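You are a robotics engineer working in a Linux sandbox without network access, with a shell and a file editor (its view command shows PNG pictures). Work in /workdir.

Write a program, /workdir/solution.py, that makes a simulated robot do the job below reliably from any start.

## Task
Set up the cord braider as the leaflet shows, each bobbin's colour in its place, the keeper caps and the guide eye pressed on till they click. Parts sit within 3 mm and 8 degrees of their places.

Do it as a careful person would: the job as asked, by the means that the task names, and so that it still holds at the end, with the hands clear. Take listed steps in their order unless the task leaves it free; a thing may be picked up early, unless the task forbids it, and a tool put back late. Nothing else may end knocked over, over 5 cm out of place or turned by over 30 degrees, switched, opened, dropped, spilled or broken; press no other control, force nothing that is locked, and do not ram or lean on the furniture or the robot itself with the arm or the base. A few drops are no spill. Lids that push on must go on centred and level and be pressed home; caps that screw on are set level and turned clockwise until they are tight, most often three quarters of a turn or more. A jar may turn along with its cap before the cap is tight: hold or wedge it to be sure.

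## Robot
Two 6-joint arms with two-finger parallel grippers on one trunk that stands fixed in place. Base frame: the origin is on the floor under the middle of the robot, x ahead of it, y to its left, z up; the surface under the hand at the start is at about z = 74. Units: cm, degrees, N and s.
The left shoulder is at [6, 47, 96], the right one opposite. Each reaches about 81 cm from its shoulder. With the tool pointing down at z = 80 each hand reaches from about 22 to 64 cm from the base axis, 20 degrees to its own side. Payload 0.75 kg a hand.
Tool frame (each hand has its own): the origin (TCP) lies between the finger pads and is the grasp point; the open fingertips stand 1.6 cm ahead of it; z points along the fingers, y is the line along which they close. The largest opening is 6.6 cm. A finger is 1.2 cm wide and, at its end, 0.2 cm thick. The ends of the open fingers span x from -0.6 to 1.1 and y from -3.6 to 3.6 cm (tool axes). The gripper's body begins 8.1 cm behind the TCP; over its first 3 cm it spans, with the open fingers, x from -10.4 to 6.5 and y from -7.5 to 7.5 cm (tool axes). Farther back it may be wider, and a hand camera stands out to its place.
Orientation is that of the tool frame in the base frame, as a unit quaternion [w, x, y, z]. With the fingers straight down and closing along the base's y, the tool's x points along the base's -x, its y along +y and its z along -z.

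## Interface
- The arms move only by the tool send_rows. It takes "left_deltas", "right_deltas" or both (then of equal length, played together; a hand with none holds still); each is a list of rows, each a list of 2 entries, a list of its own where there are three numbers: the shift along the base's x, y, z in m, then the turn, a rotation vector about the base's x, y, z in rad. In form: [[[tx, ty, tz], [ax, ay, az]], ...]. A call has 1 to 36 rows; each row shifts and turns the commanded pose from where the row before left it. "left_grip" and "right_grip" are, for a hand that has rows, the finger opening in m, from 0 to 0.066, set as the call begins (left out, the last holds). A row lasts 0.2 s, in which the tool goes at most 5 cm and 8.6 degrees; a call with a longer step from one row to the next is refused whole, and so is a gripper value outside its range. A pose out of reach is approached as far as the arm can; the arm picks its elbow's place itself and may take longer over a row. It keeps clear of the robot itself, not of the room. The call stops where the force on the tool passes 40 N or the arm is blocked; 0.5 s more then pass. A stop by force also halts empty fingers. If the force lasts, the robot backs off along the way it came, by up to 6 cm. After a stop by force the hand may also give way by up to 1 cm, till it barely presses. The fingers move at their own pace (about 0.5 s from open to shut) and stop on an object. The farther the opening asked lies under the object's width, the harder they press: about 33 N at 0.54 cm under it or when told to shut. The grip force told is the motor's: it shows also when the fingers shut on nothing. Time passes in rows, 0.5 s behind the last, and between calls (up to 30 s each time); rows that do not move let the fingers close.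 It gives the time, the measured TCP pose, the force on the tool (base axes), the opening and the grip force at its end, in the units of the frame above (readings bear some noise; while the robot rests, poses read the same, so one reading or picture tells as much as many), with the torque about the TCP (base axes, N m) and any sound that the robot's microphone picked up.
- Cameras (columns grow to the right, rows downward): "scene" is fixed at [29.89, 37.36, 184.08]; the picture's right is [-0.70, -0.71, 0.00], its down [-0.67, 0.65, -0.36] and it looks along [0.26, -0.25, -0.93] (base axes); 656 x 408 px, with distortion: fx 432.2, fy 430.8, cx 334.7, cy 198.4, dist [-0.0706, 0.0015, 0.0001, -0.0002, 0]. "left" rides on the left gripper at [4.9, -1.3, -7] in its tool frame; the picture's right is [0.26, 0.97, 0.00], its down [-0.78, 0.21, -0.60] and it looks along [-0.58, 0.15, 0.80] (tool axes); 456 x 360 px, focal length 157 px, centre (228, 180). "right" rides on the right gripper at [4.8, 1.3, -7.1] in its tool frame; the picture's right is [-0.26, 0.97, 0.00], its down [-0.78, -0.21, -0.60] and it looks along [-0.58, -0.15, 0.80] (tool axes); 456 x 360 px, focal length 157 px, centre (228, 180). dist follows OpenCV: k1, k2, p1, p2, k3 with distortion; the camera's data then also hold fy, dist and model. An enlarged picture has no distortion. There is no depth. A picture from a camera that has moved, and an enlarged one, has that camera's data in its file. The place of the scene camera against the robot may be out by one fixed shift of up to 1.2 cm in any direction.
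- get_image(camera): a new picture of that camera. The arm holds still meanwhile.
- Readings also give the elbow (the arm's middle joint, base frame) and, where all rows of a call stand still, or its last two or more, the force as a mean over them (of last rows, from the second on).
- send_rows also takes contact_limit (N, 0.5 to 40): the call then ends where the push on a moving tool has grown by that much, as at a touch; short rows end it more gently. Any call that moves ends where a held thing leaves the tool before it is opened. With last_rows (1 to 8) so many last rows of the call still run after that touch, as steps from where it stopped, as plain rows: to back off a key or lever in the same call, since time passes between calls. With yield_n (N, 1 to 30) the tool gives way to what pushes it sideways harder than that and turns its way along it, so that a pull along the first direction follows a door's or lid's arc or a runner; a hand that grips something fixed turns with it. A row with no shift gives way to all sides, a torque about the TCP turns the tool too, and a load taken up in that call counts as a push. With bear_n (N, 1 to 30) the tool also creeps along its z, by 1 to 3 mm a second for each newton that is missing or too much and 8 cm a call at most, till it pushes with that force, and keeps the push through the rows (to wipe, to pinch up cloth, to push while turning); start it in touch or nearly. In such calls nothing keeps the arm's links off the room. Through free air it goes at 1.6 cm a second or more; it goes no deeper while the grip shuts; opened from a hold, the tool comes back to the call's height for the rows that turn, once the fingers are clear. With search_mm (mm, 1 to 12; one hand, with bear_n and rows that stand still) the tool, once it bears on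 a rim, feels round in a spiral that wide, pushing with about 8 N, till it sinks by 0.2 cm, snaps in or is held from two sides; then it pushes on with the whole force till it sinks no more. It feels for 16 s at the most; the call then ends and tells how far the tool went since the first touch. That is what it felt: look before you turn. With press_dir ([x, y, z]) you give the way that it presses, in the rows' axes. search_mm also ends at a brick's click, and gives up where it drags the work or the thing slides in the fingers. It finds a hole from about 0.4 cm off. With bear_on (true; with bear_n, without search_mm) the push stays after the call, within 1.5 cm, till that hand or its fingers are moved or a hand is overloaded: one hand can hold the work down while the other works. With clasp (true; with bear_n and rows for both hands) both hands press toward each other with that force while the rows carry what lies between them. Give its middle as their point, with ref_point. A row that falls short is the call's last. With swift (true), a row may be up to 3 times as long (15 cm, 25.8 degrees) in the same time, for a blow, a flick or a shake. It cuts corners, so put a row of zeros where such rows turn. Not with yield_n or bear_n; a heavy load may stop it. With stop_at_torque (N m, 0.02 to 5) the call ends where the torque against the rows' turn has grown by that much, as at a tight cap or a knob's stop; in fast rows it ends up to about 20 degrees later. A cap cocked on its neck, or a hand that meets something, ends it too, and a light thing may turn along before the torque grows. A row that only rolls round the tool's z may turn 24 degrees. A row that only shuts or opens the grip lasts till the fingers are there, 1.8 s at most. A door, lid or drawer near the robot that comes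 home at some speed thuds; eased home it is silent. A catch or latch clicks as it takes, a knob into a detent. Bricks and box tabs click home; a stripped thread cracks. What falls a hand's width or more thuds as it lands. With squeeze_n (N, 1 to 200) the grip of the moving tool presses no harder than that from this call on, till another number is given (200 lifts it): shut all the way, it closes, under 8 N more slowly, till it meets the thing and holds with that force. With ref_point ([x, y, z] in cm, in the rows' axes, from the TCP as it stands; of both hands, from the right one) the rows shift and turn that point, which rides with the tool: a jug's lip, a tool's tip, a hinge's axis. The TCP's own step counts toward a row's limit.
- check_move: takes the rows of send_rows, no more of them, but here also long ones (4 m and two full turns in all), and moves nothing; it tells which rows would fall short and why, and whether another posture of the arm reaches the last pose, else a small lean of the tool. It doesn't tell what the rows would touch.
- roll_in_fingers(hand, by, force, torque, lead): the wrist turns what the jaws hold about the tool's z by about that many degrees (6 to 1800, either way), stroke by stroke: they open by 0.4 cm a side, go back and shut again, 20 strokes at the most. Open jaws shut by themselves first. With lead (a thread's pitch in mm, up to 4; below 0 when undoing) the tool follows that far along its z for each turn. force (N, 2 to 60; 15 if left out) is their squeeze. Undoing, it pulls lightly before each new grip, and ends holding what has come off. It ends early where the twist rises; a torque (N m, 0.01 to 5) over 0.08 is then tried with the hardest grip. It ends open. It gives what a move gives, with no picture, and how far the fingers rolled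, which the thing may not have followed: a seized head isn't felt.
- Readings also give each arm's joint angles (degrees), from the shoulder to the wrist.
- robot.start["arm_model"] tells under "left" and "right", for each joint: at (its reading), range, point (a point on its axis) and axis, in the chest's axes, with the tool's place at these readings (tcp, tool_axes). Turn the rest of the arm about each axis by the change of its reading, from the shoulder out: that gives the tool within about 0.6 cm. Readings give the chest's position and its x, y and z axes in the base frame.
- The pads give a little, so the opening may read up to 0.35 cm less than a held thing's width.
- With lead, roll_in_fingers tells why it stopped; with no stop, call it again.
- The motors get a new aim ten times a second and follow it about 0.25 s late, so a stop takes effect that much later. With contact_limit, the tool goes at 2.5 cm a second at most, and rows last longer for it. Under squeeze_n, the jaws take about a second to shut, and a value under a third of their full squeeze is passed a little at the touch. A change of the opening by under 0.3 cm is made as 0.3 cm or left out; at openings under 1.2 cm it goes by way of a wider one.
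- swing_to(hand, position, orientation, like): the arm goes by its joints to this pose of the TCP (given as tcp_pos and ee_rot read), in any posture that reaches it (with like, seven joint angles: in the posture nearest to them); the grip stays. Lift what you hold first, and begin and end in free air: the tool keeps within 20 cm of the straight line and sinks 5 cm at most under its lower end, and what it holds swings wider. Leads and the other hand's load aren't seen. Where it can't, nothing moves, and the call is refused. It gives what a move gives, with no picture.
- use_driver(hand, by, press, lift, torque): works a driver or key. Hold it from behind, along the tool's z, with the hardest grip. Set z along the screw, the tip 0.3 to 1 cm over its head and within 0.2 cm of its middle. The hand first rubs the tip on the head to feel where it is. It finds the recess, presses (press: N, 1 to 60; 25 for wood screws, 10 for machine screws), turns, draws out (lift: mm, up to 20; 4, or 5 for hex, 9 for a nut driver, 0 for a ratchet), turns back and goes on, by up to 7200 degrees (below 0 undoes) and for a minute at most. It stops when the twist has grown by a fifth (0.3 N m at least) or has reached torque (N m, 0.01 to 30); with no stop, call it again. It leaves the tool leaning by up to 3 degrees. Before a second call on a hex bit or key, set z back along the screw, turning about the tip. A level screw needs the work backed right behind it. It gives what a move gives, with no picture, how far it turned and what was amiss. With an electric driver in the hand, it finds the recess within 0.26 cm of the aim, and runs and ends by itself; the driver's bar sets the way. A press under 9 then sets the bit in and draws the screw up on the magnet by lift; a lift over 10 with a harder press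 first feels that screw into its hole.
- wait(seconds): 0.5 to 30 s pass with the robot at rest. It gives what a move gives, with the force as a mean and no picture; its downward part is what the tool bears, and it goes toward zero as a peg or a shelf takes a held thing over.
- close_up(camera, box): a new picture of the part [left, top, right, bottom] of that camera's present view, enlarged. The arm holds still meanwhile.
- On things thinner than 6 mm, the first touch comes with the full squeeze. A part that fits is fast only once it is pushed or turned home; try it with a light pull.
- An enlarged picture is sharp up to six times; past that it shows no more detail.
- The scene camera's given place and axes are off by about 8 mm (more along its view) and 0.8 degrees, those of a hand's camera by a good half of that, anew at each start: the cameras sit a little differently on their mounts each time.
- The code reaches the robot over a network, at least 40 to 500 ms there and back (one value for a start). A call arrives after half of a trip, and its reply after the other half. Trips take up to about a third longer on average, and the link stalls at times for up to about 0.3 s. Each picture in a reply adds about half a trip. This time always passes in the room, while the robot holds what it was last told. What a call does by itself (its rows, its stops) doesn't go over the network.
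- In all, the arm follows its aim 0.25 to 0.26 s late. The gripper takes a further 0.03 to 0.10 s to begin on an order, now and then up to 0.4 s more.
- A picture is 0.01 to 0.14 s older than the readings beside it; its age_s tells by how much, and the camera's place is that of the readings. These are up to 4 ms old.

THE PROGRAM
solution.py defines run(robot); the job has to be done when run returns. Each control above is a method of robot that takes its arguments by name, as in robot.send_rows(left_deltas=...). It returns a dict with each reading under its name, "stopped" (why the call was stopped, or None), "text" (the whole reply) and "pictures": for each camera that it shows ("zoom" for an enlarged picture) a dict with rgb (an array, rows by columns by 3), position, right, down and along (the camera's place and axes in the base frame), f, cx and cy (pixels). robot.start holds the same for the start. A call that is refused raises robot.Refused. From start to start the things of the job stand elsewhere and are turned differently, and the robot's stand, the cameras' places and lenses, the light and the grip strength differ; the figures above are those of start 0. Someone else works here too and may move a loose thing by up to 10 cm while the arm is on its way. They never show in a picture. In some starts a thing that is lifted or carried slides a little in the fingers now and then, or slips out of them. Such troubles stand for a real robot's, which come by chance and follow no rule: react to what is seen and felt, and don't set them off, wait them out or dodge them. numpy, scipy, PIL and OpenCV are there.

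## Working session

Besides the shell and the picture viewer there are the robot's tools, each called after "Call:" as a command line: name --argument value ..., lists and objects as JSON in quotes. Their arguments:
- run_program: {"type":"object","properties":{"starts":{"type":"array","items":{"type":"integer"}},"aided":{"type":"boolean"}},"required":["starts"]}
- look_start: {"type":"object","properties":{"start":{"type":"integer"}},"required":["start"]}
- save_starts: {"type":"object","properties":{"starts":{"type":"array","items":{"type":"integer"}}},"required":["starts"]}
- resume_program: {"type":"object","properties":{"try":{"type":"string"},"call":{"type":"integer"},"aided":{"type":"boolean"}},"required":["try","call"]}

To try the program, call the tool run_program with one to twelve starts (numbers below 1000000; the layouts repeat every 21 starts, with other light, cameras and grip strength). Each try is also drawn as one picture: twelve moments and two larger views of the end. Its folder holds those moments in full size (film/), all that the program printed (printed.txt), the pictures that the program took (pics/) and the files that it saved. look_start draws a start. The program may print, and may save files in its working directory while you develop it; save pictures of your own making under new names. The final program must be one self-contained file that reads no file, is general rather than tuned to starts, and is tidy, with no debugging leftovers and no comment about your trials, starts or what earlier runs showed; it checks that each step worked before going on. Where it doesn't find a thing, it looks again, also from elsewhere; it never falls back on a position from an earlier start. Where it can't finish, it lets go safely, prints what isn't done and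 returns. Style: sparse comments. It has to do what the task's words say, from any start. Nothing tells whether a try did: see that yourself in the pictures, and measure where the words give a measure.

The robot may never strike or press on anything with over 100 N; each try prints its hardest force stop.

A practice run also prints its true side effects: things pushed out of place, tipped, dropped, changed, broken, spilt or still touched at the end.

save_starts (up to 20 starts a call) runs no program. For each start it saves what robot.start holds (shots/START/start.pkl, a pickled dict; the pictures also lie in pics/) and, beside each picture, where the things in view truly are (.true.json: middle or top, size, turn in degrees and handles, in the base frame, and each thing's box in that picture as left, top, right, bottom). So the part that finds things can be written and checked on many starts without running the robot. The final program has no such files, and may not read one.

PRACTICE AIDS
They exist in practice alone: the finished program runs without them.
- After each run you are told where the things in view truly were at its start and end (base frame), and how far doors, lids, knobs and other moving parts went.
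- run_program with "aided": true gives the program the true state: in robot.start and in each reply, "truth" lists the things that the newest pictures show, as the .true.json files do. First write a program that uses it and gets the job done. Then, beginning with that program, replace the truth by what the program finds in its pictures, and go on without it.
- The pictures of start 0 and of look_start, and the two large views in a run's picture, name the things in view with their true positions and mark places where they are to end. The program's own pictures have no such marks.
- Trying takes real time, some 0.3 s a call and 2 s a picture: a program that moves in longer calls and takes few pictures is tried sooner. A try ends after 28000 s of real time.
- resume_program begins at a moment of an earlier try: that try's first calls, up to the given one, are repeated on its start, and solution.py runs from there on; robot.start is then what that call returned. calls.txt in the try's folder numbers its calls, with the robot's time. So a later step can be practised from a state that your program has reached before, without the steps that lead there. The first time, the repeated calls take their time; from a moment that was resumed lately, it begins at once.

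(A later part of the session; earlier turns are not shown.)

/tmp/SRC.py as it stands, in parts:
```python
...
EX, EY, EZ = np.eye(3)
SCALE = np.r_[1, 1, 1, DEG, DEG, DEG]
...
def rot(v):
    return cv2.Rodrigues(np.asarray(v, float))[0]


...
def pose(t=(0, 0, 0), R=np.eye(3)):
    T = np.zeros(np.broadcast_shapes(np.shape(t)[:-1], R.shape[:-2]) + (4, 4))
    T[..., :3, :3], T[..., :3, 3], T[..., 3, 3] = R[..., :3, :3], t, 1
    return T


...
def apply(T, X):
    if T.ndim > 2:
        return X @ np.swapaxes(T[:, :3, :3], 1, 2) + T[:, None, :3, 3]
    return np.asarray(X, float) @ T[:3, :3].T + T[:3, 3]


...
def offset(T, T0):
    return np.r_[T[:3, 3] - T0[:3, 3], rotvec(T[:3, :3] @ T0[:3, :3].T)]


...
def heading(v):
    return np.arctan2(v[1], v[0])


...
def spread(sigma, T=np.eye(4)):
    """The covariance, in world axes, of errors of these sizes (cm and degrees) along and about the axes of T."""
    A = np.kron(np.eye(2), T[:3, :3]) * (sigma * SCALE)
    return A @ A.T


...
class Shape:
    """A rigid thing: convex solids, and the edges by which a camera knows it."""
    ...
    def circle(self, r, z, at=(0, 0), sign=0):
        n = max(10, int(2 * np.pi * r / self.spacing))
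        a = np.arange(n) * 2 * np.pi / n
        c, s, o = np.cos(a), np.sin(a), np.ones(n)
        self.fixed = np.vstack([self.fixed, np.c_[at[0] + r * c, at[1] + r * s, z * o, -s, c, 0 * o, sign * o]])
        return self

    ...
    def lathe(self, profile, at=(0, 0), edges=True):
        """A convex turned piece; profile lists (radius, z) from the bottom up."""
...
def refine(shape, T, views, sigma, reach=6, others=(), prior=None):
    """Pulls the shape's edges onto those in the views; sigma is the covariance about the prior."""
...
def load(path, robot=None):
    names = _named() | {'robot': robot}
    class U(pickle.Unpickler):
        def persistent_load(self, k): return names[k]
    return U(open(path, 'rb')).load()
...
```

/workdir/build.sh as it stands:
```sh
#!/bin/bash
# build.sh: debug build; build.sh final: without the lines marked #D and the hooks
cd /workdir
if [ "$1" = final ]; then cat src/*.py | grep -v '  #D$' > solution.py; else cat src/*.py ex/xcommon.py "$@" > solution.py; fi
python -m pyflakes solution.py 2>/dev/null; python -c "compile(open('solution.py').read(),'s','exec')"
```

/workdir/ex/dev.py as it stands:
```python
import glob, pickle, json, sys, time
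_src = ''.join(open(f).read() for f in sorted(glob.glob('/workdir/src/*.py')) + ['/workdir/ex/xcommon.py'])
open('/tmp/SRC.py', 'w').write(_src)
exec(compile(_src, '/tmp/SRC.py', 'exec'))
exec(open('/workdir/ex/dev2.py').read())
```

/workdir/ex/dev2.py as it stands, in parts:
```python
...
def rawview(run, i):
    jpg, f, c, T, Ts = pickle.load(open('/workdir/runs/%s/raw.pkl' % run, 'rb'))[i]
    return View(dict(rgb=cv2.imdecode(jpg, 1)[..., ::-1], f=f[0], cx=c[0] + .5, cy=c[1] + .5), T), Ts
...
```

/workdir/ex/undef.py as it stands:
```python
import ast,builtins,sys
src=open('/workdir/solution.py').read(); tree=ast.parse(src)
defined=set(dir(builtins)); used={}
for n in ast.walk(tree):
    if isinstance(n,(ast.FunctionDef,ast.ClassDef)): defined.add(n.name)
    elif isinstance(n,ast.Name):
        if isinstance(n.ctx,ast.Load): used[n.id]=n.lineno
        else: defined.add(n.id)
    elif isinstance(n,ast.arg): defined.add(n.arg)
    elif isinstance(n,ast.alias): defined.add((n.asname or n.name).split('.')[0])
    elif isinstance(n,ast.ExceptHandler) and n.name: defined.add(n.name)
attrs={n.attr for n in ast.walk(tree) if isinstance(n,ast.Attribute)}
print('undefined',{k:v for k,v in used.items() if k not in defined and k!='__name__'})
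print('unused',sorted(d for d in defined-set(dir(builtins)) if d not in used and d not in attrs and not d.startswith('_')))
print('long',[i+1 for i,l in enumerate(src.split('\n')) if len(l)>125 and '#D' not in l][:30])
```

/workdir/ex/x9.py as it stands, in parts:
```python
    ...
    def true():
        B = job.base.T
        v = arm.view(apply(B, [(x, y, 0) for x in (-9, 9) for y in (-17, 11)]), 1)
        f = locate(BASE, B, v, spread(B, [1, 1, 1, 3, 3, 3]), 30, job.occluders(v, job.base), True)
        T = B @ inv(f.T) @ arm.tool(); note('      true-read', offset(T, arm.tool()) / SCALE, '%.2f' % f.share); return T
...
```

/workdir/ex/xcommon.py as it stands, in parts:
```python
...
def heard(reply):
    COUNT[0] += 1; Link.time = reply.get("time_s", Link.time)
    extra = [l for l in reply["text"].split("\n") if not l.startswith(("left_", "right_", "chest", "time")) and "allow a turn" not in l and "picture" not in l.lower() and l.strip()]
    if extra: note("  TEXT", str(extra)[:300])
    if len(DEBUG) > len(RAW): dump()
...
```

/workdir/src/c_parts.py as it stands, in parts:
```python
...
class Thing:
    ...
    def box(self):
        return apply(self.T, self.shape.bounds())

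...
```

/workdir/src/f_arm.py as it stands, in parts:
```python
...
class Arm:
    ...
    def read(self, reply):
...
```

```bash
cd /workdir; ./build.sh; cat ex/d1.py; cat ex/sim.py; cat ex/t7.py; time python ex/d1.py '*' 2>&1 | tail -40
```

```text
exec(open('/workdir/ex/dev.py').read())
import sys,time
ims=[]; crops=[]
for name,v,B,truth in surveys(sys.argv[1]):
    t0=time.time(); things=[Thing(BASE,B)]; things+=find_leaflet(v,B); LOGS.clear()
    find_missing(v,things)
    P=np.array([t['centre'] for t in truth]); mid=np.array([t.box().mean(0) for t in things[2:] if t.loose]); d=mid[:,None]-P; j=norm(d).argmin(1); e=d[np.arange(len(j)),j]; e-=np.median(e,0)
    print(name,'%.0fs'%(time.time()-t0),'fits',len(LOGS),'missing',[k.name for k in missing(things)],'maxerr %.2f'%norm(e).max(),[(t.kind.name,round(np.degrees(np.arccos(t.T[2,2])))) for t in things[2:] if t.T[2,2]<.98],flush=True)
    if len(sys.argv)>2:
        for l in LOGS:
            if l[2]>.5 and l[5]>.3 and l[6] and (l[2]<.8 or l[7]>.1) and not (l[0]=='keeper cap' and l[1][2,2]<.5): print('  ',l[0],l[1][:3,3].round(1),round(l[1][2,2],1),np.round(l[2:],2))
    for t in things[2:]:
        if t.T[2,2]<.9: crops.append(cv2.resize(draw(v.crop(t.box(),12),[(t.shape,t.T)],2),None,fx=1,fy=1))
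    v.rgb=draw(v,[(t.shape if t.shape is not LEAFLET else Shape().box((0,-21,0),(.1,21,29.7)),t.T) for t in things[1:]],1)[...,::-1].astype(np.float32)
    X=level_grid(18,85,-68,66,TABLE,0.1)[::-1,::-1]; ims.append(cv2.resize(sample(v.rgb,v.project(X))[...,::-1].astype(np.uint8),None,fx=.5,fy=.5,interpolation=cv2.INTER_AREA))
grid(ims[:8],2,'m.png')
if crops: grid(crops,4,'c.png')
# offline check of the planning: python ex/sim.py starts...
exec(open('/workdir/ex/dev.py').read())
bases=pickle.load(open('/workdir/ex/bases.pkl','rb')); bases[5]=(49,13,0); bases[15]=(49.5,8.7,0)
LINE=[]
def note(*a):
    if a[0] in ('left','right'): LINE.append('%s:%s%s'%(a[0][0].upper(),a[1].split()[-1][:4],'' if a[4][2]>76.5 else '>tbl'))
    elif str(a[0]).startswith('cost'): LINE.append('|'+a[0][5:-2])
    elif a[0]=='TROUBLE': LINE.append('\n  TROUBLE %s\n'%a[1])
def checkpoint(job): pass
_take=Handler.take; _leave=Handler.leave
def info(job,arm,T,place):
    q=arm.joints(T[None]); c=job.costs(arm,T[None],place,job.things)[0]
    if c>6 or place.kind in (CAP,EYE) and place.sunk and angle(T[:3,2],-EZ)>35*DEG: LINE.append('[%.0f: at %.0f,%.0f lean %.0f elbow %.0f clear %.1f]'%(c,*place.T[:2,3],angle(T[:3,2],-EZ)/DEG,q[0,2]/DEG,room(arm,q,place.kind.opening,job.things+[place,job.stand()])[0]))
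def take(self,arm,thing,grasp,width): info(self,arm,thing.T@grasp,thing); _take(self,arm,thing,grasp,width)
def leave(self,arm,place,goal): info(self,arm,goal,place); return _leave(self,arm,place,goal)
Handler.take=take; Handler.leave=leave
def state(*a): pass
def send(self,path,gap=None):
    self.q=np.array(path[-1]); self.aim=self.q.copy()
    if not np.isfinite(path).all(): print('NAN')
    if gap is not None: self.gap=gap or WIDTH[0]-.1
Arm.send=send; WIDTH=[0]
def creep(self,T,learn=0): self.send(self.line(T))
Arm.creep=creep
class Sim(Job):
    def take(self,arm,thing,grasp,width): WIDTH[0]=width; super().take(arm,thing,grasp,width)
    def sight(self,arm,thing,T,doubt): return T
    def sight_base(self,*a): return True
    def sight_held(self,*a): return True
    def moved(self): return []
    def check(self): pass
    def press(self,*a): self.link.clicks+=1
    def take_stock(self): self.clear_hands()
    def observe(self,*a):
        r=super().observe(*a)
        if r is None: LINE.append('NO-OBSERVER')
        return r
MOST_TROUBLES=3
class Rb: pass
for s in map(int,sys.argv[1:]):
    t0=time.time(); LINE.clear(); r=Rb(); r.start=pickle.load(open(f'/workdir/shots/{s}/start.pkl','rb')); job=Sim(r)
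    B=pose((*bases[s][:2],DECK)); job.base=Thing(BASE,B); truth={}
    for f in glob.glob(f'/workdir/shots/{s}/pics/*.true.json'):
        for t in json.load(open(f))['things']: truth[t['name'],*t['centre']]=t
    job.things=[job.base,Thing(LEAFLET,pose((B[0,3]+21,B[1,3]-4.5,TABLE),rot(EY*25*DEG)))]+from_truth(truth.values())
    if not any(t.kind is CARRIER_HOLDER for t in job.things): job.things.append(part(CARRIER_HOLDER,pose((B[0,3]-9,B[1,3]+26,TABLE),rot(EZ*np.pi/2))))
    job.steps=leaflet_steps(B); miss=[k.name for k in missing(job.things)]
    res=job.finish()
    if res: LINE.append(str([(t.kind.name,t.T[:2,3].round()) for t in job.things if t.kind and t not in job.fitted.values()]))
    print(s,B[:2,3],miss or '','%.0fs'%(time.time()-t0),res or 'OK',' '.join(LINE),flush=True)
exec(open('/workdir/ex/sim.py').read().split("for s in map")[0])
s=3
r=Rb(); r.start=pickle.load(open(f'/workdir/shots/{s}/start.pkl','rb')); job=Sim(r)
B=pose((*bases[s][:2],DECK)); job.base=Thing(BASE,B); truth={}
for f in glob.glob(f'/workdir/shots/{s}/pics/*.true.json'):
    for t in json.load(open(f))['things']: truth[t['name'],*t['centre']]=t
job.things=[job.base,Thing(LEAFLET,pose((B[0,3]+21,B[1,3]-4.5,TABLE),rot(EY*25*DEG)))]+from_truth(truth.values())
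print([(t.kind.name,t.T[:2,3].round(1)) for t in job.things[2:] if t.T[0,3]>55])
cap=min([t for t in job.things if t.kind is CAP],key=lambda t:norm(t.T[:2,3]-[62,2]))
for arm in job.arms:
  for gap in (4.6,3.2):
    T=(cap.T@CAP.turns[:,None]@CAP.grasps).reshape(-1,4,4); T=T[arm.reaches(T)]; q=arm.joints(T)
    c=room(arm,q,gap,[t for t in job.things if t is not cap])
    for i in np.argsort(-c)[:3]:
        P=apply(T[i],hand_points(gap)); d=[t.distance(P).min() for t in job.things if t is not cap]; j=np.argmin(d); t=[t for t in job.things if t is not cap][j]
        print(arm.name,gap,'clear %.2f'%c[i],'lean %.0f az %.0f'%(angle(T[i,:3,2],-EZ)/DEG,heading(T[i,:3,2])/DEG),(q[i]/DEG).round(),t.kind and t.kind.name,hand_points(gap)[t.distance(P).argmin()],'high',arm.reaches(raised(T[i],2.5)))
015_start15 12s fits 56 missing [] maxerr 0.58 []
016_start21 10s fits 43 missing [] maxerr 0.61 [('carrier', 99)]
016_start25 11s fits 44 missing [] maxerr 0.42 []
016_start30 14s fits 62 missing [] maxerr 0.46 [('carrier', 101)]
016_start31 10s fits 79 missing [] maxerr 0.23 [('carrier', 99), ('guide eye', 90)]
016_start33 32s fits 110 missing ['carrier'] maxerr 2.03 [('carrier', 51)]
016_start35 9s fits 46 missing [] maxerr 0.24 []
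016_start39 8s fits 40 missing [] maxerr 0.27 []
016_start49 11s fits 48 missing [] maxerr 0.46 []
016_start53 11s fits 77 missing ['keeper cap'] maxerr 0.72 []
016_start69 8s fits 43 missing [] maxerr 0.19 []
real	2m21.300s
user	2m22.146s
sys	0m2.454s
```

```bash
cd /workdir; ls ex/resume.txt 2>/dev/null; ./build.sh; python ex/undef.py 2>&1 | tail; ls runs | tail -5
```

```text
undefined {}
unused ['persistent_id', 'persistent_load', 'stock']
long [411, 418, 423, 1524, 1590, 1748, 1751, 1757, 1761, 1763, 1767, 1768, 1771]
016_start35
016_start39
016_start49
016_start53
016_start69
```

Call:
run_program --starts '[15]'

```text
start 15: the program ran to its end; ended at 1335 s after 671 calls; force stops 0; side effects: none; picture: runs/017_start15/film.png
truly, at the start (base frame, cm): bobbin carrier middle [62.9, 14.7, 78.7], turned 149.0 degrees; red cord bobbin middle [62.7, -9.8, 76.6], turned 74.0 degrees; bobbin carrier middle [71.6, 39.8, 78.7], turned -168.0 degrees; gold cord bobbin middle [32.8, -41.6, 76.6], turned -91.0 degrees; bobbin carrier middle [33.5, 26.9, 78.7], turned -55.0 degrees; red cord bobbin middle [37.0, 0.9, 76.6], turned 83.0 degrees; bobbin carrier middle [40.8, 47.1, 78.7], turned -95.0 degrees; blue cord bobbin middle [50.4, -20.0, 76.6], turned 155.0 degrees; guide arch middle [58.9, 36.9, 81.4], turned -87.0 degrees; hand crank middle [63.0, -23.9, 78.5], turned -89.0 degrees; keeper cap middle [51.2, -28.7, 74.7], turned -111.0 degrees; keeper cap middle [45.2, -31.9, 74.7], turned 60.0 degrees; keeper cap middle [39.7, -24.2, 74.7], turned 78.0 degrees; keeper cap middle [46.2, -44.2, 74.7], turned -117.0 degrees; ceramic guide eye middle [42.3, -17.3, 74.9], turned -159.0 degrees; crank holder middle [63.0, -22.8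, 75.8], turned -89.0 degrees
truly, at the end (base frame, cm): bobbin carrier middle [53.3, 11.4, 81.8], turned 138.0 degrees; red cord bobbin middle [53.2, 2.5, 82.8], turned 63.0 degrees; bobbin carrier middle [53.3, 2.6, 81.8], turned 131.0 degrees; gold cord bobbin middle [44.5, 2.5, 82.8], turned -101.0 degrees; bobbin carrier middle [44.5, 2.6, 81.8], turned -14.0 degrees; red cord bobbin middle [44.4, 11.4, 82.8], turned 34.0 degrees; bobbin carrier middle [44.5, 11.4, 81.8], turned -25.0 degrees; blue cord bobbin middle [53.2, 11.5, 82.8], turned 167.0 degrees; guide arch middle [69.6, 38.7, 78.8], turned -85.0 degrees; hand crank middle [63.0, -23.9, 78.5], turned -89.0 degrees; keeper cap middle [53.3, 2.6, 86.2], turned -145.0 degrees; keeper cap middle [44.5, 11.4, 86.2], turned 128.0 degrees; keeper cap middle [44.5, 2.6, 86.2], turned 138.0 degrees; keeper cap middle [53.3, 11.4, 86.2], turned -1.0 degrees; ceramic guide eye middle [42.3, -17.3, 74.9], turned -159.0 degrees
Stopped: no hand can bring the guide arch to its place. Not done: guide arch, guide eye, crank.
TROUBLE no straight way for the left hand t 1079.5
TROUBLE the guide arch is not where it was put t 1111.8
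TROUBLE no hand can bring the guide arch to its place t 1224.8
TROUBLE no hand can bring the guide arch to its place t 1293.2
TROUBLE no hand can bring the guide arch to its place t 1293.2
TROUBLE no hand can bring the guide arch to its place t 1293.2
TROUBLE no hand can bring the guide arch to its place t 1293.2
TROUBLE no hand can bring the guide arch to its place t 1293.2
TROUBLE no hand can bring the guide arch to its place t 1293.2
TROUBLE no hand can bring the guide arch to its place t 1293.2
TROUBLE no hand can bring the guide arch to its place t 1293.2
TROUBLE no hand can bring the guide arch to its place t 1293.2
TROUBLE no hand can bring the guide arch to its place t 1293.2
TROUBLE no hand can bring the guide arch to its place t 1293.2
TROUBLE no hand can bring the guide a
```

```bash
cd /workdir; cd runs/017_start15; wc -l notes.txt; grep -v "^    go\|creep" notes.txt | cut -c1-170 | head -75
```

```text
776 notes.txt
  TEXT ['taken']
  TEXT ['3.91 times; it has an f, cx and cy of its own']
  TEXT ['taken']
  TEXT ['2.73 times; it has an f, cx and cy of its own']
  TEXT ['2.75 times; it has an f, cx and cy of its own']
  TEXT ['2.78 times; it has an f, cx and cy of its own']
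  TEXT ['2.81 times; it has an f, cx and cy of its own']
  TEXT ['2.78 times; it has an f, cx and cy of its own']
  TEXT ['2.76 times; it has an f, cx and cy of its own']
  TEXT ['2.74 times; it has an f, cx and cy of its own']
LOOK 0 missing [] tipped [] t 8.1
  TEXT ['2.61 times; it has an f, cx and cy of its own']
 fingers 1.00
  TEXT ['1.80 times; it has an f, cx and cy of its own']
 base 0.92 1110 [ 1.5   2.03 -0.79  3.85 -0.95 -2.48]
  TEXT ['2.57 times; it has an f, cx and cy of its own']
 base 0.96 1138 [ 0.74  0.8   0.04 -0.09 -0.61  0.77]
  TEXT ['2.34 times; it has an f, cx and cy of its own']
 base 0.95 1129 [ 0.29 -0.06  0.2  -0.2   0.26  0.29]
  TEXT ['2.63 times; it has an f, cx and cy of its own']
 fingers 0.99
  TEXT ['1.93 times; it has an f, cx and cy of its own']
 base 0.94 1110 [ 1.32  0.22  0.32 -0.71 -1.1   0.4 ]
  TEXT ['2.08 times; it has an f, cx and cy of its own']
 base 0.95 1149 [-0.   -0.02 -0.06  0.16 -0.08 -0.04]
  TEXT ['1.83 times; it has an f, cx and cy of its own']
 base 0.94 1090 [ 0.07  0.02 -0.01  0.07 -0.1   0.01]
  TEXT ['taken']
  TEXT ['2.73 times; it has an f, cx and cy of its own']
  TEXT ['2.75 times; it has an f, cx and cy of its own']
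  TEXT ['2.78 times; it has an f, cx and cy of its own']
  TEXT ['2.81 times; it has an f, cx and cy of its own']
  TEXT ['2.78 times; it has an f, cx and cy of its own']
  TEXT ['2.76 times; it has an f, cx and cy of its own']
  TEXT ['2.74 times; it has an f, cx and cy of its own']
LOOK 1 missing [] tipped [] t 71.9
CK 36
cost 7.3
left carrier [70.22 39.65 73.98] -> [52.3   2.46 77.  ] lean 24 t 71.9
  TEXT ['taken']
  TEXT ['1.47 times; it has an f, cx and cy of its own']
 sight #0 0.90 356 own 0.89 [ 0.43 -0.13  0.31  0.3  -0.37  0.08]
  TEXT ['1.79 times; it has an f, cx and cy of its own']
 sight #1 0.88 352 own 0.90 [-0.04 -0.01  0.01 -0.05  0.08 -0.01]
  TEXT ['1.64 times; it has an f, cx and cy of its own']
 sight #2 0.86 349 own 0.91 [ 0.03  0.05 -0.   -0.05  0.11 -0.01]
 at grasp [ 0.03  0.03  0.07 -0.05 -0.13  0.24]
 gap 0.7 0.8
  TEXT ['1.59 times; it has an f, cx and cy of its own']
 held #3 0.79 269 [ 0.06 -0.02 -0.01  0.21  0.37 -0.1 ] gap 0.66
  TEXT ['1.00 times; it has an f, cx and cy of its own']
 base 0.96 402 [ 0.13 -0.1   0.02  0.   -0.24  0.02]
  TEXT ['1.58 times; it has an f, cx and cy of its own']
 held #4 0.79 268 [-0.    0.02  0.01 -0.19 -0.1   0.11] gap 0.66
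   enter [-0.04  0.1   0.88] rot 0.3 aim [-0.08  0.53 -2.24] F [ 0.38 -0.4   1.54] gap 0.66
   home [ 0.03  0.15 -0.02] rot 0.6 aim [-0.18  0.5  -2.53] F [ 2.53 -1.95  5.25] gap 0.66
   relaxed [ 0.02  0.15 -0.01] rot 0.5 aim [-0.15  0.5  -1.85] F [-2.54  1.81  0.42] gap 0.66
  TEXT ['1.00 times; it has an f, cx and cy of its own']
 base 0.97 391 [ 0.03  0.01  0.    0.12  0.03 -0.01]
  TEXT ['1.89 times; it has an f, cx and cy of its own']
 sight #5 0.85 307 own 0.99 [ 0.04  0.01 -0.05  0.05  0.16 -0.03]
CK 67
cost 7.0
left carrier [61.81 14.65 73.98] -> [52.24 11.26 77.  ] lean 24 t 140.3
  TEXT ['taken']
  TEXT ['1.54 times; it has an f, cx and cy of its own']
 sight #6 0.89 362 own 0.86 [ 0.06 -0.16  0.09 -0.61  0.2   0.03]
  TEXT ['1.74 times; it has an f, cx and cy of its own']
 sight #7 0.85 350 own 0.88 [ 0.06  0.04  0.03  0.1   0.14 -0.05]
  TEXT ['1.64 times; it has an f, cx and cy of its own']
 sight #8 0.85 347 own 0.88 [ 0.01 -0.01 -0.04 -0.07 -0.08 -0.06]
 at grasp [ 0.03  0.08  0.07 -0.06 -0.02 -0.06]
 gap 0.66 0.8
  TEXT ['1.56 times; it has an f, cx and cy of its own']
 held #9 0.78 266 [ 0.04 -0.03 -0.05  0.17 -0.02 -0.06] gap 0.66
```

View /workdir/runs/017_start15/film.png

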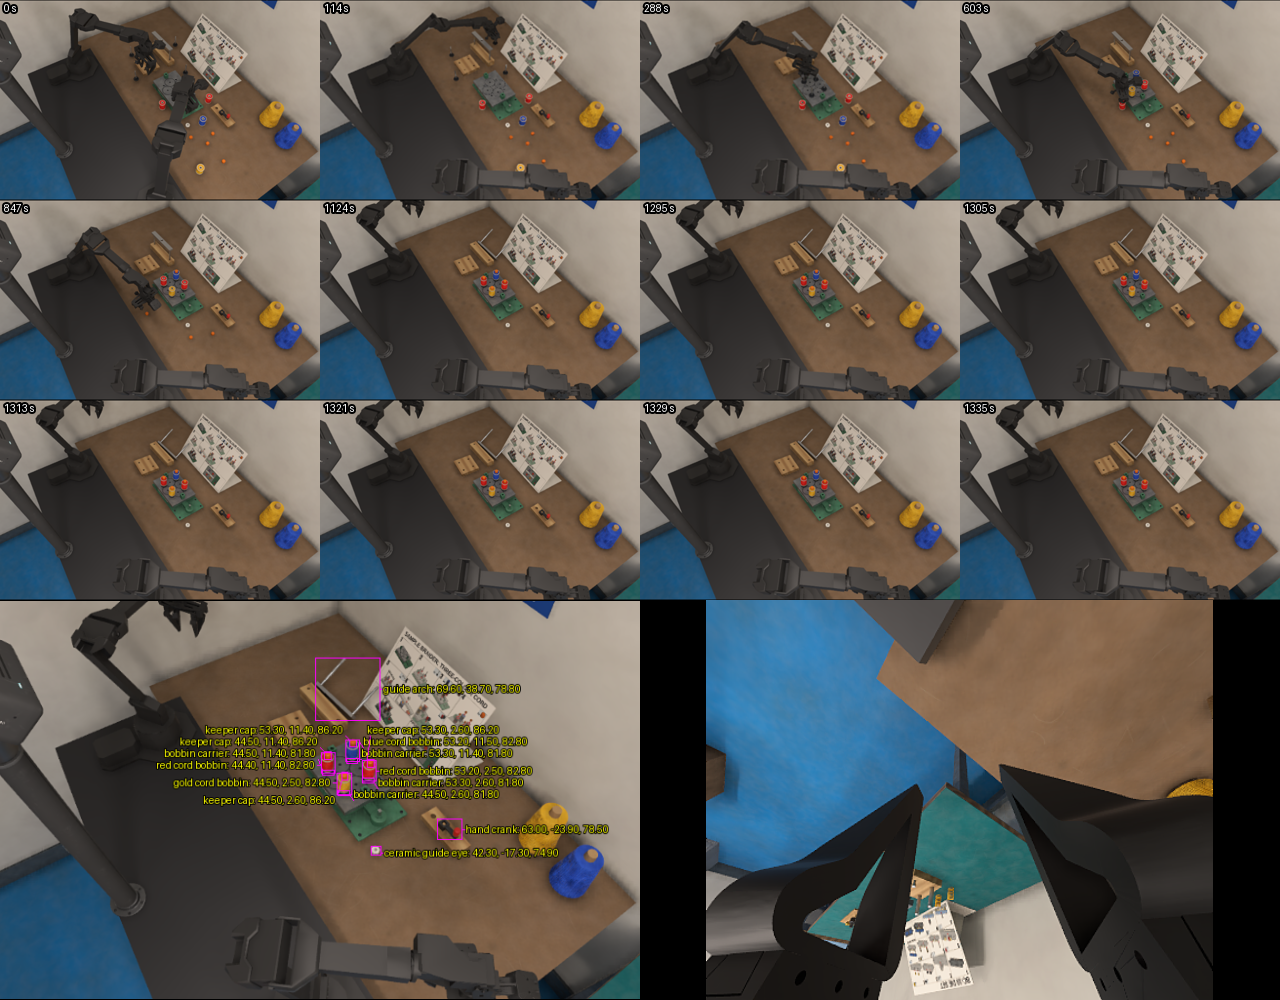

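```bash
cd /workdir; sed -i 's/and "picture" not in l.lower()/and "picture" not in l.lower() and "has an f" not in l and l.strip() != "taken"/' ex/xcommon.py; cd runs/017_start15; grep -v "TEXT \['taken\|has an f" notes.txt > n2.txt; n=$(grep -n "guide arch" n2.txt | head -1 | cut -d: -f1); tail -n +$((n-2)) n2.txt | cut -c1-190 | head -60; grep "^left\|^right\|^cost" n2.txt | cut -c1-120
```

```text
CK 523
cost 6.6
left guide arch [57.58 36.73 74.52] -> [47.87  6.83 78.7 ] lean 14 t 1022.4
 sight #100 1.00 229 own 0.95 [ 0.83 -0.25  0.13 -0.56 -2.68  0.05]
    go [0.12 0.02 0.29 0.16 0.01 0.05]
 sight #101 0.97 235 own 0.95 [ 1.12 -0.04  0.03  0.36 -4.44  0.26]
    go [ 0.08 -0.11 -0.49 -0.06  0.41  0.26]
    go [-0.13  0.06 -0.06  0.07 -0.13 -0.27]
 sight #102 0.93 235 own 1.00 [ 1.11 -0.09 -0.01  0.46 -4.25  0.11]
    go [-0.07  0.16  0.22  0.22 -0.31 -0.31]
    go [ 0.04  0.04 -0.16 -0.24  0.15  0.23]
    go [-0.08  0.02 -0.18 -0.26  0.58  0.38]
    go [-0.04  0.01 -0.16 -0.03  0.34 -0.07]
    go [ 0.01 -0.06 -0.02  0.09  0.03  0.13]
 at grasp [-0.01  0.06  0.02 -0.09 -0.03 -0.13]
 gap 2.81 2.95
 held #103 0.68 232 [-0.3   0.09  0.02  0.29 -1.51 -0.48] gap 2.81
 base 0.96 308 [-0.02 -0.06  0.04  0.04 -0.37 -0.23]
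 base 0.92 594 [-0.04  0.07 -0.01  0.01 -0.1   0.06]
 held #104 0.60 428 [-0.12  0.57  0.26 -2.2  -0.06  0.4 ] gap 2.81
 base 0.93 264 [-0.02 -0.01  0.01  0.07 -0.38 -0.06]
 base 0.92 593 [-0.01 -0.01 -0.05 -0.04 -0.01 -0.03]
 held #106 0.58 422 [-0.29  1.18  0.15 -4.8  -0.55  0.98] gap 2.81
TROUBLE no straight way for the left hand t 1079.5
 base 0.87 124 [ 0.16 -0.13  0.34 -0.44 -0.09  0.22]
 base 0.96 178 [0.01 0.01 0.04 0.01 0.27 0.19]
 held #108 0.47 693 [ 0.39  0.68 -0.44 -2.94  0.29  0.58] gap 2.81
   creep [ 0.09 -0.02  4.88] rot 0.3 aim [-0.21  0.05 -0.82] F [ 1.1  -0.07 -0.7 ] gap 2.81
   creep [ 0.02 -0.01  4.23] rot 0.2 aim [-0.2   0.05 -0.72] F [ 1.43 -0.32 -0.97] gap 2.81
   creep [0.   0.03 3.85] rot 0.1 aim [-0.16 -0.01 -0.77] F [ 0.68  0.3  -0.91] gap 2.81
   enter [ 0.06 -0.04  2.66] rot 0.4 aim [-0.23  0.   -0.95] F [ 1.54 -0.02 -0.94] gap 2.81
   home [-0.08  0.05 -0.3 ] rot 0.3 aim [-0.14 -0.09 -0.98] F [ 1.24 -0.69 -1.16] gap 2.81
   relaxed [-0.41  0.05 -0.31] rot 0.7 aim [ 0.2  -0.08 -0.28] F [-5.31  0.59 -3.64] gap 2.81
  TEXT ['heard: thud']
 base 0.94 360 [ 0.08  0.03  0.2  -0.17  0.08 -0.07]
 sight #110 0.47 231 own 0.00 [ 0.41  0.47 -0.15 -2.3  -0.28  1.41]
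TROUBLE the guide arch is not where it was put t 1111.8
LOOK 2 missing ['guide arch'] tipped [] t 1123.5
LOOK 3 missing ['guide arch'] tipped [] t 1150.7
LOOK 4 missing ['guide arch'] tipped [] t 1164.1
LOOK 5 missing ['guide arch'] tipped [] t 1175.5
LOOK 6 missing ['guide arch'] tipped [] t 1200.4
LOOK 7 missing [] tipped [('guide arch', array([76.41, 38.94, 74.23]), np.float64(0.13))] t 1217.1
CK 615
TROUBLE no hand can bring the guide arch to its place t 1224.8
  moved? guide arch [76.41 38.94 74.23] 0.5630081281787306 0.9122613237398381 0.30581042170524597
LOOK 8 missing ['guide arch'] tipped [] t 1224.8
LOOK 9 missing ['guide arch'] tipped [] t 1251.8
LOOK 10 missing ['guide arch'] tipped [] t 1264.0
LOOK 11 missing [] tipped [('guide arch', array([75.59, 38.87, 74.51]), np.float64(0.04))] t 1275.9
CK 650
TROUBLE no hand can bring the guide arch to its place t 1293.2
CK 651
TROUBLE no hand can bring the guide arch to its place t 1293.2
CK 652
TROUBLE no hand can bring the guide arch to its place t 1293.2
CK 653
TROUBLE no hand can bring the guide arch to its place t 1293.2
CK 654
TROUBLE no hand can bring the guide arch to its place t 1293.2
cost 7.3
left carrier [70.22 39.65 73.98] -> [52.3   2.46 77.  ] lean 24 t 71.9
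cost 7.0
left carrier [61.81 14.65 73.98] -> [52.24 11.26 77.  ] lean 24 t 140.3
cost 5.4
left carrier [32.38 26.62 73.97] -> [43.5  2.4 77. ] lean 8 t 196.3
cost 5.2
left carrier [39.42 46.69 73.98] -> [43.44 11.2  77.  ] lean 1 t 252.1
cost 10.9
right blue bobbin [ 49.64 -20.17  74.02] -> [26.    1.52 74.  ] lean 0 t 310.8
left blue bobbin [25.95  1.62 74.18] -> [52.24 11.26 80.2 ] lean 8 t 379.9
cost 8.7
right red bobbin [61.78 -9.87 74.02] -> [52.3   2.46 80.2 ] lean 32 t 453.0
cost 6.5
right gold bobbin [ 32.14 -41.87  74.05] -> [43.5  2.4 80.2] lean 16 t 519.3
cost 5.5
left red bobbin [35.95  0.6  74.04] -> [43.44 11.2  80.2 ] lean 4 t 579.4
cost 12.5
right keeper cap [ 45.59 -44.4   73.98] -> [26.    1.52 74.  ] lean 1 t 647.2
left keeper cap [25.93  1.55 74.09] -> [52.24 11.26 85.4 ] lean 8 t 709.8
cost 12.0
right keeper cap [ 44.55 -32.01  73.98] -> [26.    1.52 74.  ] lean 1 t 770.2
left keeper cap [25.9   1.34 74.09] -> [43.44 11.2  85.4 ] lean 0 t 831.5
cost 12.9
right keeper cap [ 50.55 -28.81  73.98] -> [52.3   2.46 85.4 ] lean 32 t 891.7
cost 7.7
right keeper cap [ 38.98 -24.36  73.98] -> [43.5  2.4 85.4] lean 17 t 963.6
cost 6.6
left guide arch [57.58 36.73 74.52] -> [47.87  6.83 78.7 ] lean 14 t 1022.4
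```

```bash
cd /workdir; cat mont.py; cat ex/dev.py ex/dev2.py; cd runs/017_start15; python ../../mont.py /workdir/m.png 3 1 dbg10[0-8].jpg
```

```text
import sys, cv2, numpy as np
# usage: mont.py out cols scale files...
out, cols, sc = sys.argv[1], int(sys.argv[2]), float(sys.argv[3])
ims = [cv2.imread(f) for f in sys.argv[4:]]
ims = [cv2.resize(i, None, fx=sc, fy=sc, interpolation=cv2.INTER_CUBIC if sc > 1 else cv2.INTER_AREA) for i in ims]
h = max(i.shape[0] for i in ims); w = max(i.shape[1] for i in ims)
rows = (len(ims) + cols - 1) // cols
M = np.zeros((rows * h, cols * w, 3), np.uint8)
for k, i in enumerate(ims):
    i = i.copy()
    cv2.putText(i, sys.argv[4 + k].split('/')[-1][:-4], (3, 12), 0, 0.42, (0, 255, 255), 1)
    M[k // cols * h:k // cols * h + i.shape[0], k % cols * w:k % cols * w + i.shape[1]] = i
cv2.imwrite(out, M)
import glob, pickle, json, sys, time
_src = ''.join(open(f).read() for f in sorted(glob.glob('/workdir/src/*.py')) + ['/workdir/ex/xcommon.py'])
open('/tmp/SRC.py', 'w').write(_src)
exec(compile(_src, '/tmp/SRC.py', 'exec'))
exec(open('/workdir/ex/dev2.py').read())
def draw(view, items, scale=1.5):
    im = cv2.resize(np.clip(view.rgb[..., ::-1], 0, 255).astype(np.uint8), None, fx=scale, fy=scale, interpolation=cv2.INTER_CUBIC)
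    cols = [(0, 255, 0), (0, 0, 255), (255, 255, 0), (255, 0, 255), (0, 255, 255)]
    for k, (shape, T) in enumerate(items):
        for u in view.outline(shape, T)[1]:
            p = np.round((u + 0.5) * scale - 0.5).astype(int)
            im[p[1]:p[1] + 1 + (scale > 1.6), p[0]:p[0] + 1 + (scale > 1.6)] = cols[k % 5]
    return im
def grid(ims, cols, name):
    h = max(i.shape[0] for i in ims); w = max(i.shape[1] for i in ims)
    M = np.zeros(((len(ims) + cols - 1) // cols * h, cols * w, 3), np.uint8)
    for k, i in enumerate(ims): M[k // cols * h:k // cols * h + i.shape[0], k % cols * w:k % cols * w + i.shape[1]] = i
    cv2.imwrite('/workdir/pics/' + name, M)
def surveys(pat='*'):
    for d in sorted(glob.glob('/workdir/runs/%s/survey.png' % pat)):
        d = d[:-11]
        if d[-11:-8] in ('009', '011', '012', '013', '014'): continue
        B, T, f, truth = pickle.load(open(d + '/frame.pkl', 'rb')); rgb = cv2.imread(d + '/survey.png')[..., ::-1]
        yield d.split('/')[-1], View(dict(rgb=rgb, f=f, cx=rgb.shape[1] / 2, cy=rgb.shape[0] / 2), T), B, truth
def rawview(run, i):
    jpg, f, c, T, Ts = pickle.load(open('/workdir/runs/%s/raw.pkl' % run, 'rb'))[i]
    return View(dict(rgb=cv2.imdecode(jpg, 1)[..., ::-1], f=f[0], cx=c[0] + .5, cy=c[1] + .5), T), Ts
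def lookview(run, n):
    f, T, B = pickle.load(open('/workdir/runs/%s/rawlook%d.pkl' % (run, n), 'rb')); rgb = cv2.imread('/workdir/runs/%s/rawlook%d.jpg' % (run, n))[..., ::-1]
    return View(dict(rgb=rgb, f=f[0], cx=rgb.shape[1] / 2, cy=rgb.shape[0] / 2), T), B
KINDS = {'bobbin carrier': CARRIER, 'keeper cap': CAP, 'ceramic guide eye': EYE, 'guide arch': ARCH, 'hand crank': CRANK, 'carrier holder': CARRIER_HOLDER} | {c + ' cord bobbin': k for c, k in BOBBINS.items()}
def from_truth(truth):
    out = []
    for t in truth:
        if t['name'] not in KINDS: continue
        k = KINDS[t['name']]; T = pose(t['centre'], rot(t['yaw'] * DEG * EZ) @ rot(t['tilt'] * DEG * EY)) @ pose(-k.shape.bounds().mean(0))
        out.append(part(k, T, {ARCH: 3.4, CRANK: 1.6}.get(k, 0)))
        if k in (ARCH, CRANK): out.append(part(ARCH_HOLDER if k is ARCH else CRANK_HOLDER, T))
    return out
```

View /workdir/m.png

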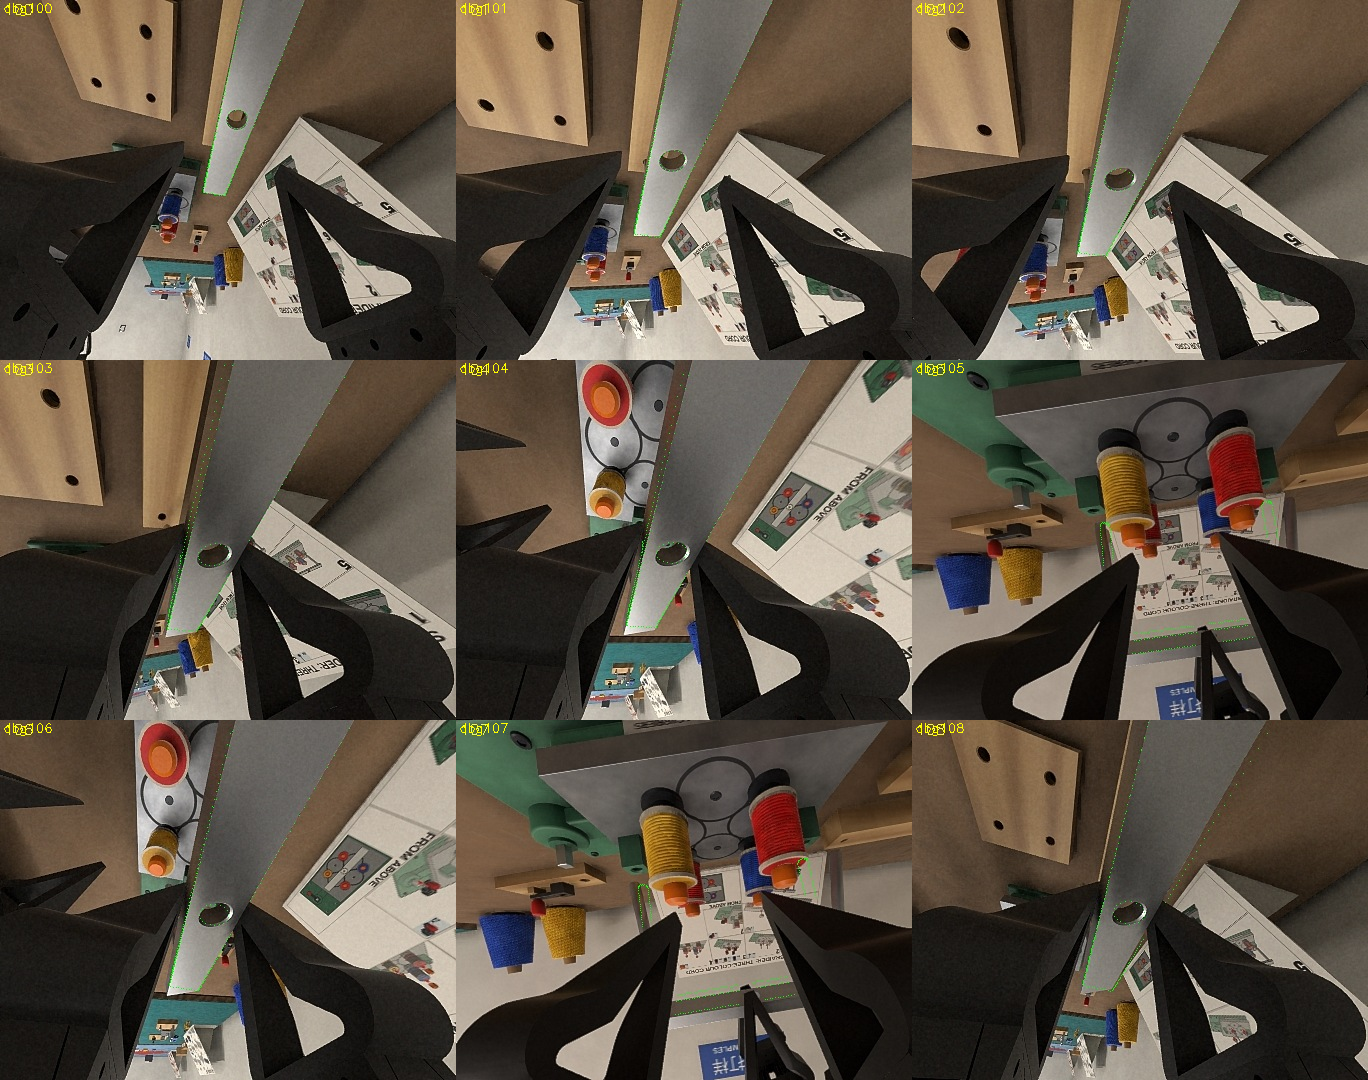

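```bash
cd /workdir; python - <<'E'
import json,glob
seen=set()
for f in glob.glob('shots/1/pics/*scene*.true.json')+glob.glob('shots/15/pics/*scene*.true.json'):
    for t in json.load(open(f))['things']:
        if t['name'] not in seen: seen.add(t['name']); print(t['name'],t.get('size'),t.get('centre'))
E
cat > ex/t8.py <<'E'
exec(open('/workdir/ex/dev.py').read())
run='017_start15'
def arch(w,h,L=10.2,r=.79):
    s = Shape(0.25).box((-L, -w, 13.7-h), (L, w, 13.7)).circle(r, 13.7)
    for x in (9, -9): s.lathe([(0.35, 0), (0.5, 0.2), (0.5, 13.7-h)], (x, 0))
    return s
vs=[rawview(run,i) for i in (100,101,102)]
T0=vs[0][1][0]; top=apply(T0,(0,0,13.7)); print(top)
T0=pose(top-13.7*EZ,rot(heading(T0[:3,0])*EZ))
for w in (1.35,1.4,1.45,1.5):
    out=[]
    for v,_ in vs:
        v.blockers=[]
        f=refine(arch(w,1.2),T0,[v],spread([1,1,.5,.01,.01,3]),8); out.append('%.2f %s'%(f.share,offset(f.T,T0)[[0,1,2,5]]/SCALE[[0,1,2,5]]))
    print(w,*out)
E
python ex/t8.py
```

```text
bobbin carrier [3.4, 3.4, 9.5] [28.1, 22.7, 78.7]
red cord bobbin [3.9, 3.9, 5.2] [38.1, -11.1, 76.6]
gold cord bobbin [3.9, 3.9, 5.2] [35.2, 2.7, 76.6]
blue cord bobbin [3.9, 3.9, 5.2] [44.5, -38.2, 76.6]
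guide arch [20.4, 2.8, 13.7] [66.6, 32.0, 81.4]
hand crank [7.0, 2.4, 5.0] [58.4, -26.8, 78.5]
keeper cap [1.9, 1.9, 1.5] [58.9, -47.8, 74.7]
ceramic guide eye [2.4, 2.3, 1.8] [64.5, -10.0, 74.9]
carrier holder [13.2, 12.4, 2.2] [50.2, 34.0, 75.1]
crank holder [15.5, 5.6, 3.6] [63.0, -22.8, 75.8]
[57.78 36.74 88.34]
1.35 0.98 [-0.09  0.24  0.43  0.37] 0.76 [-0.1   0.3   0.42  0.57] 0.85 [-0.09  0.31  0.37  0.51]
1.4 0.99 [-0.03  0.06  0.17  0.38] 0.76 [-0.01  0.09  0.21  0.54] 0.86 [0.01 0.11 0.19 0.46]
1.45 0.95 [ 0.07 -0.14 -0.29  0.39] 0.74 [ 0.1  -0.12 -0.09  0.52] 0.81 [ 0.12 -0.11 -0.04  0.46]
1.5 0.95 [ 0.16 -0.34 -0.67  0.39] 0.72 [ 0.2  -0.3  -0.35  0.53] 0.80 [ 0.22 -0.22 -0.25  0.45]
```

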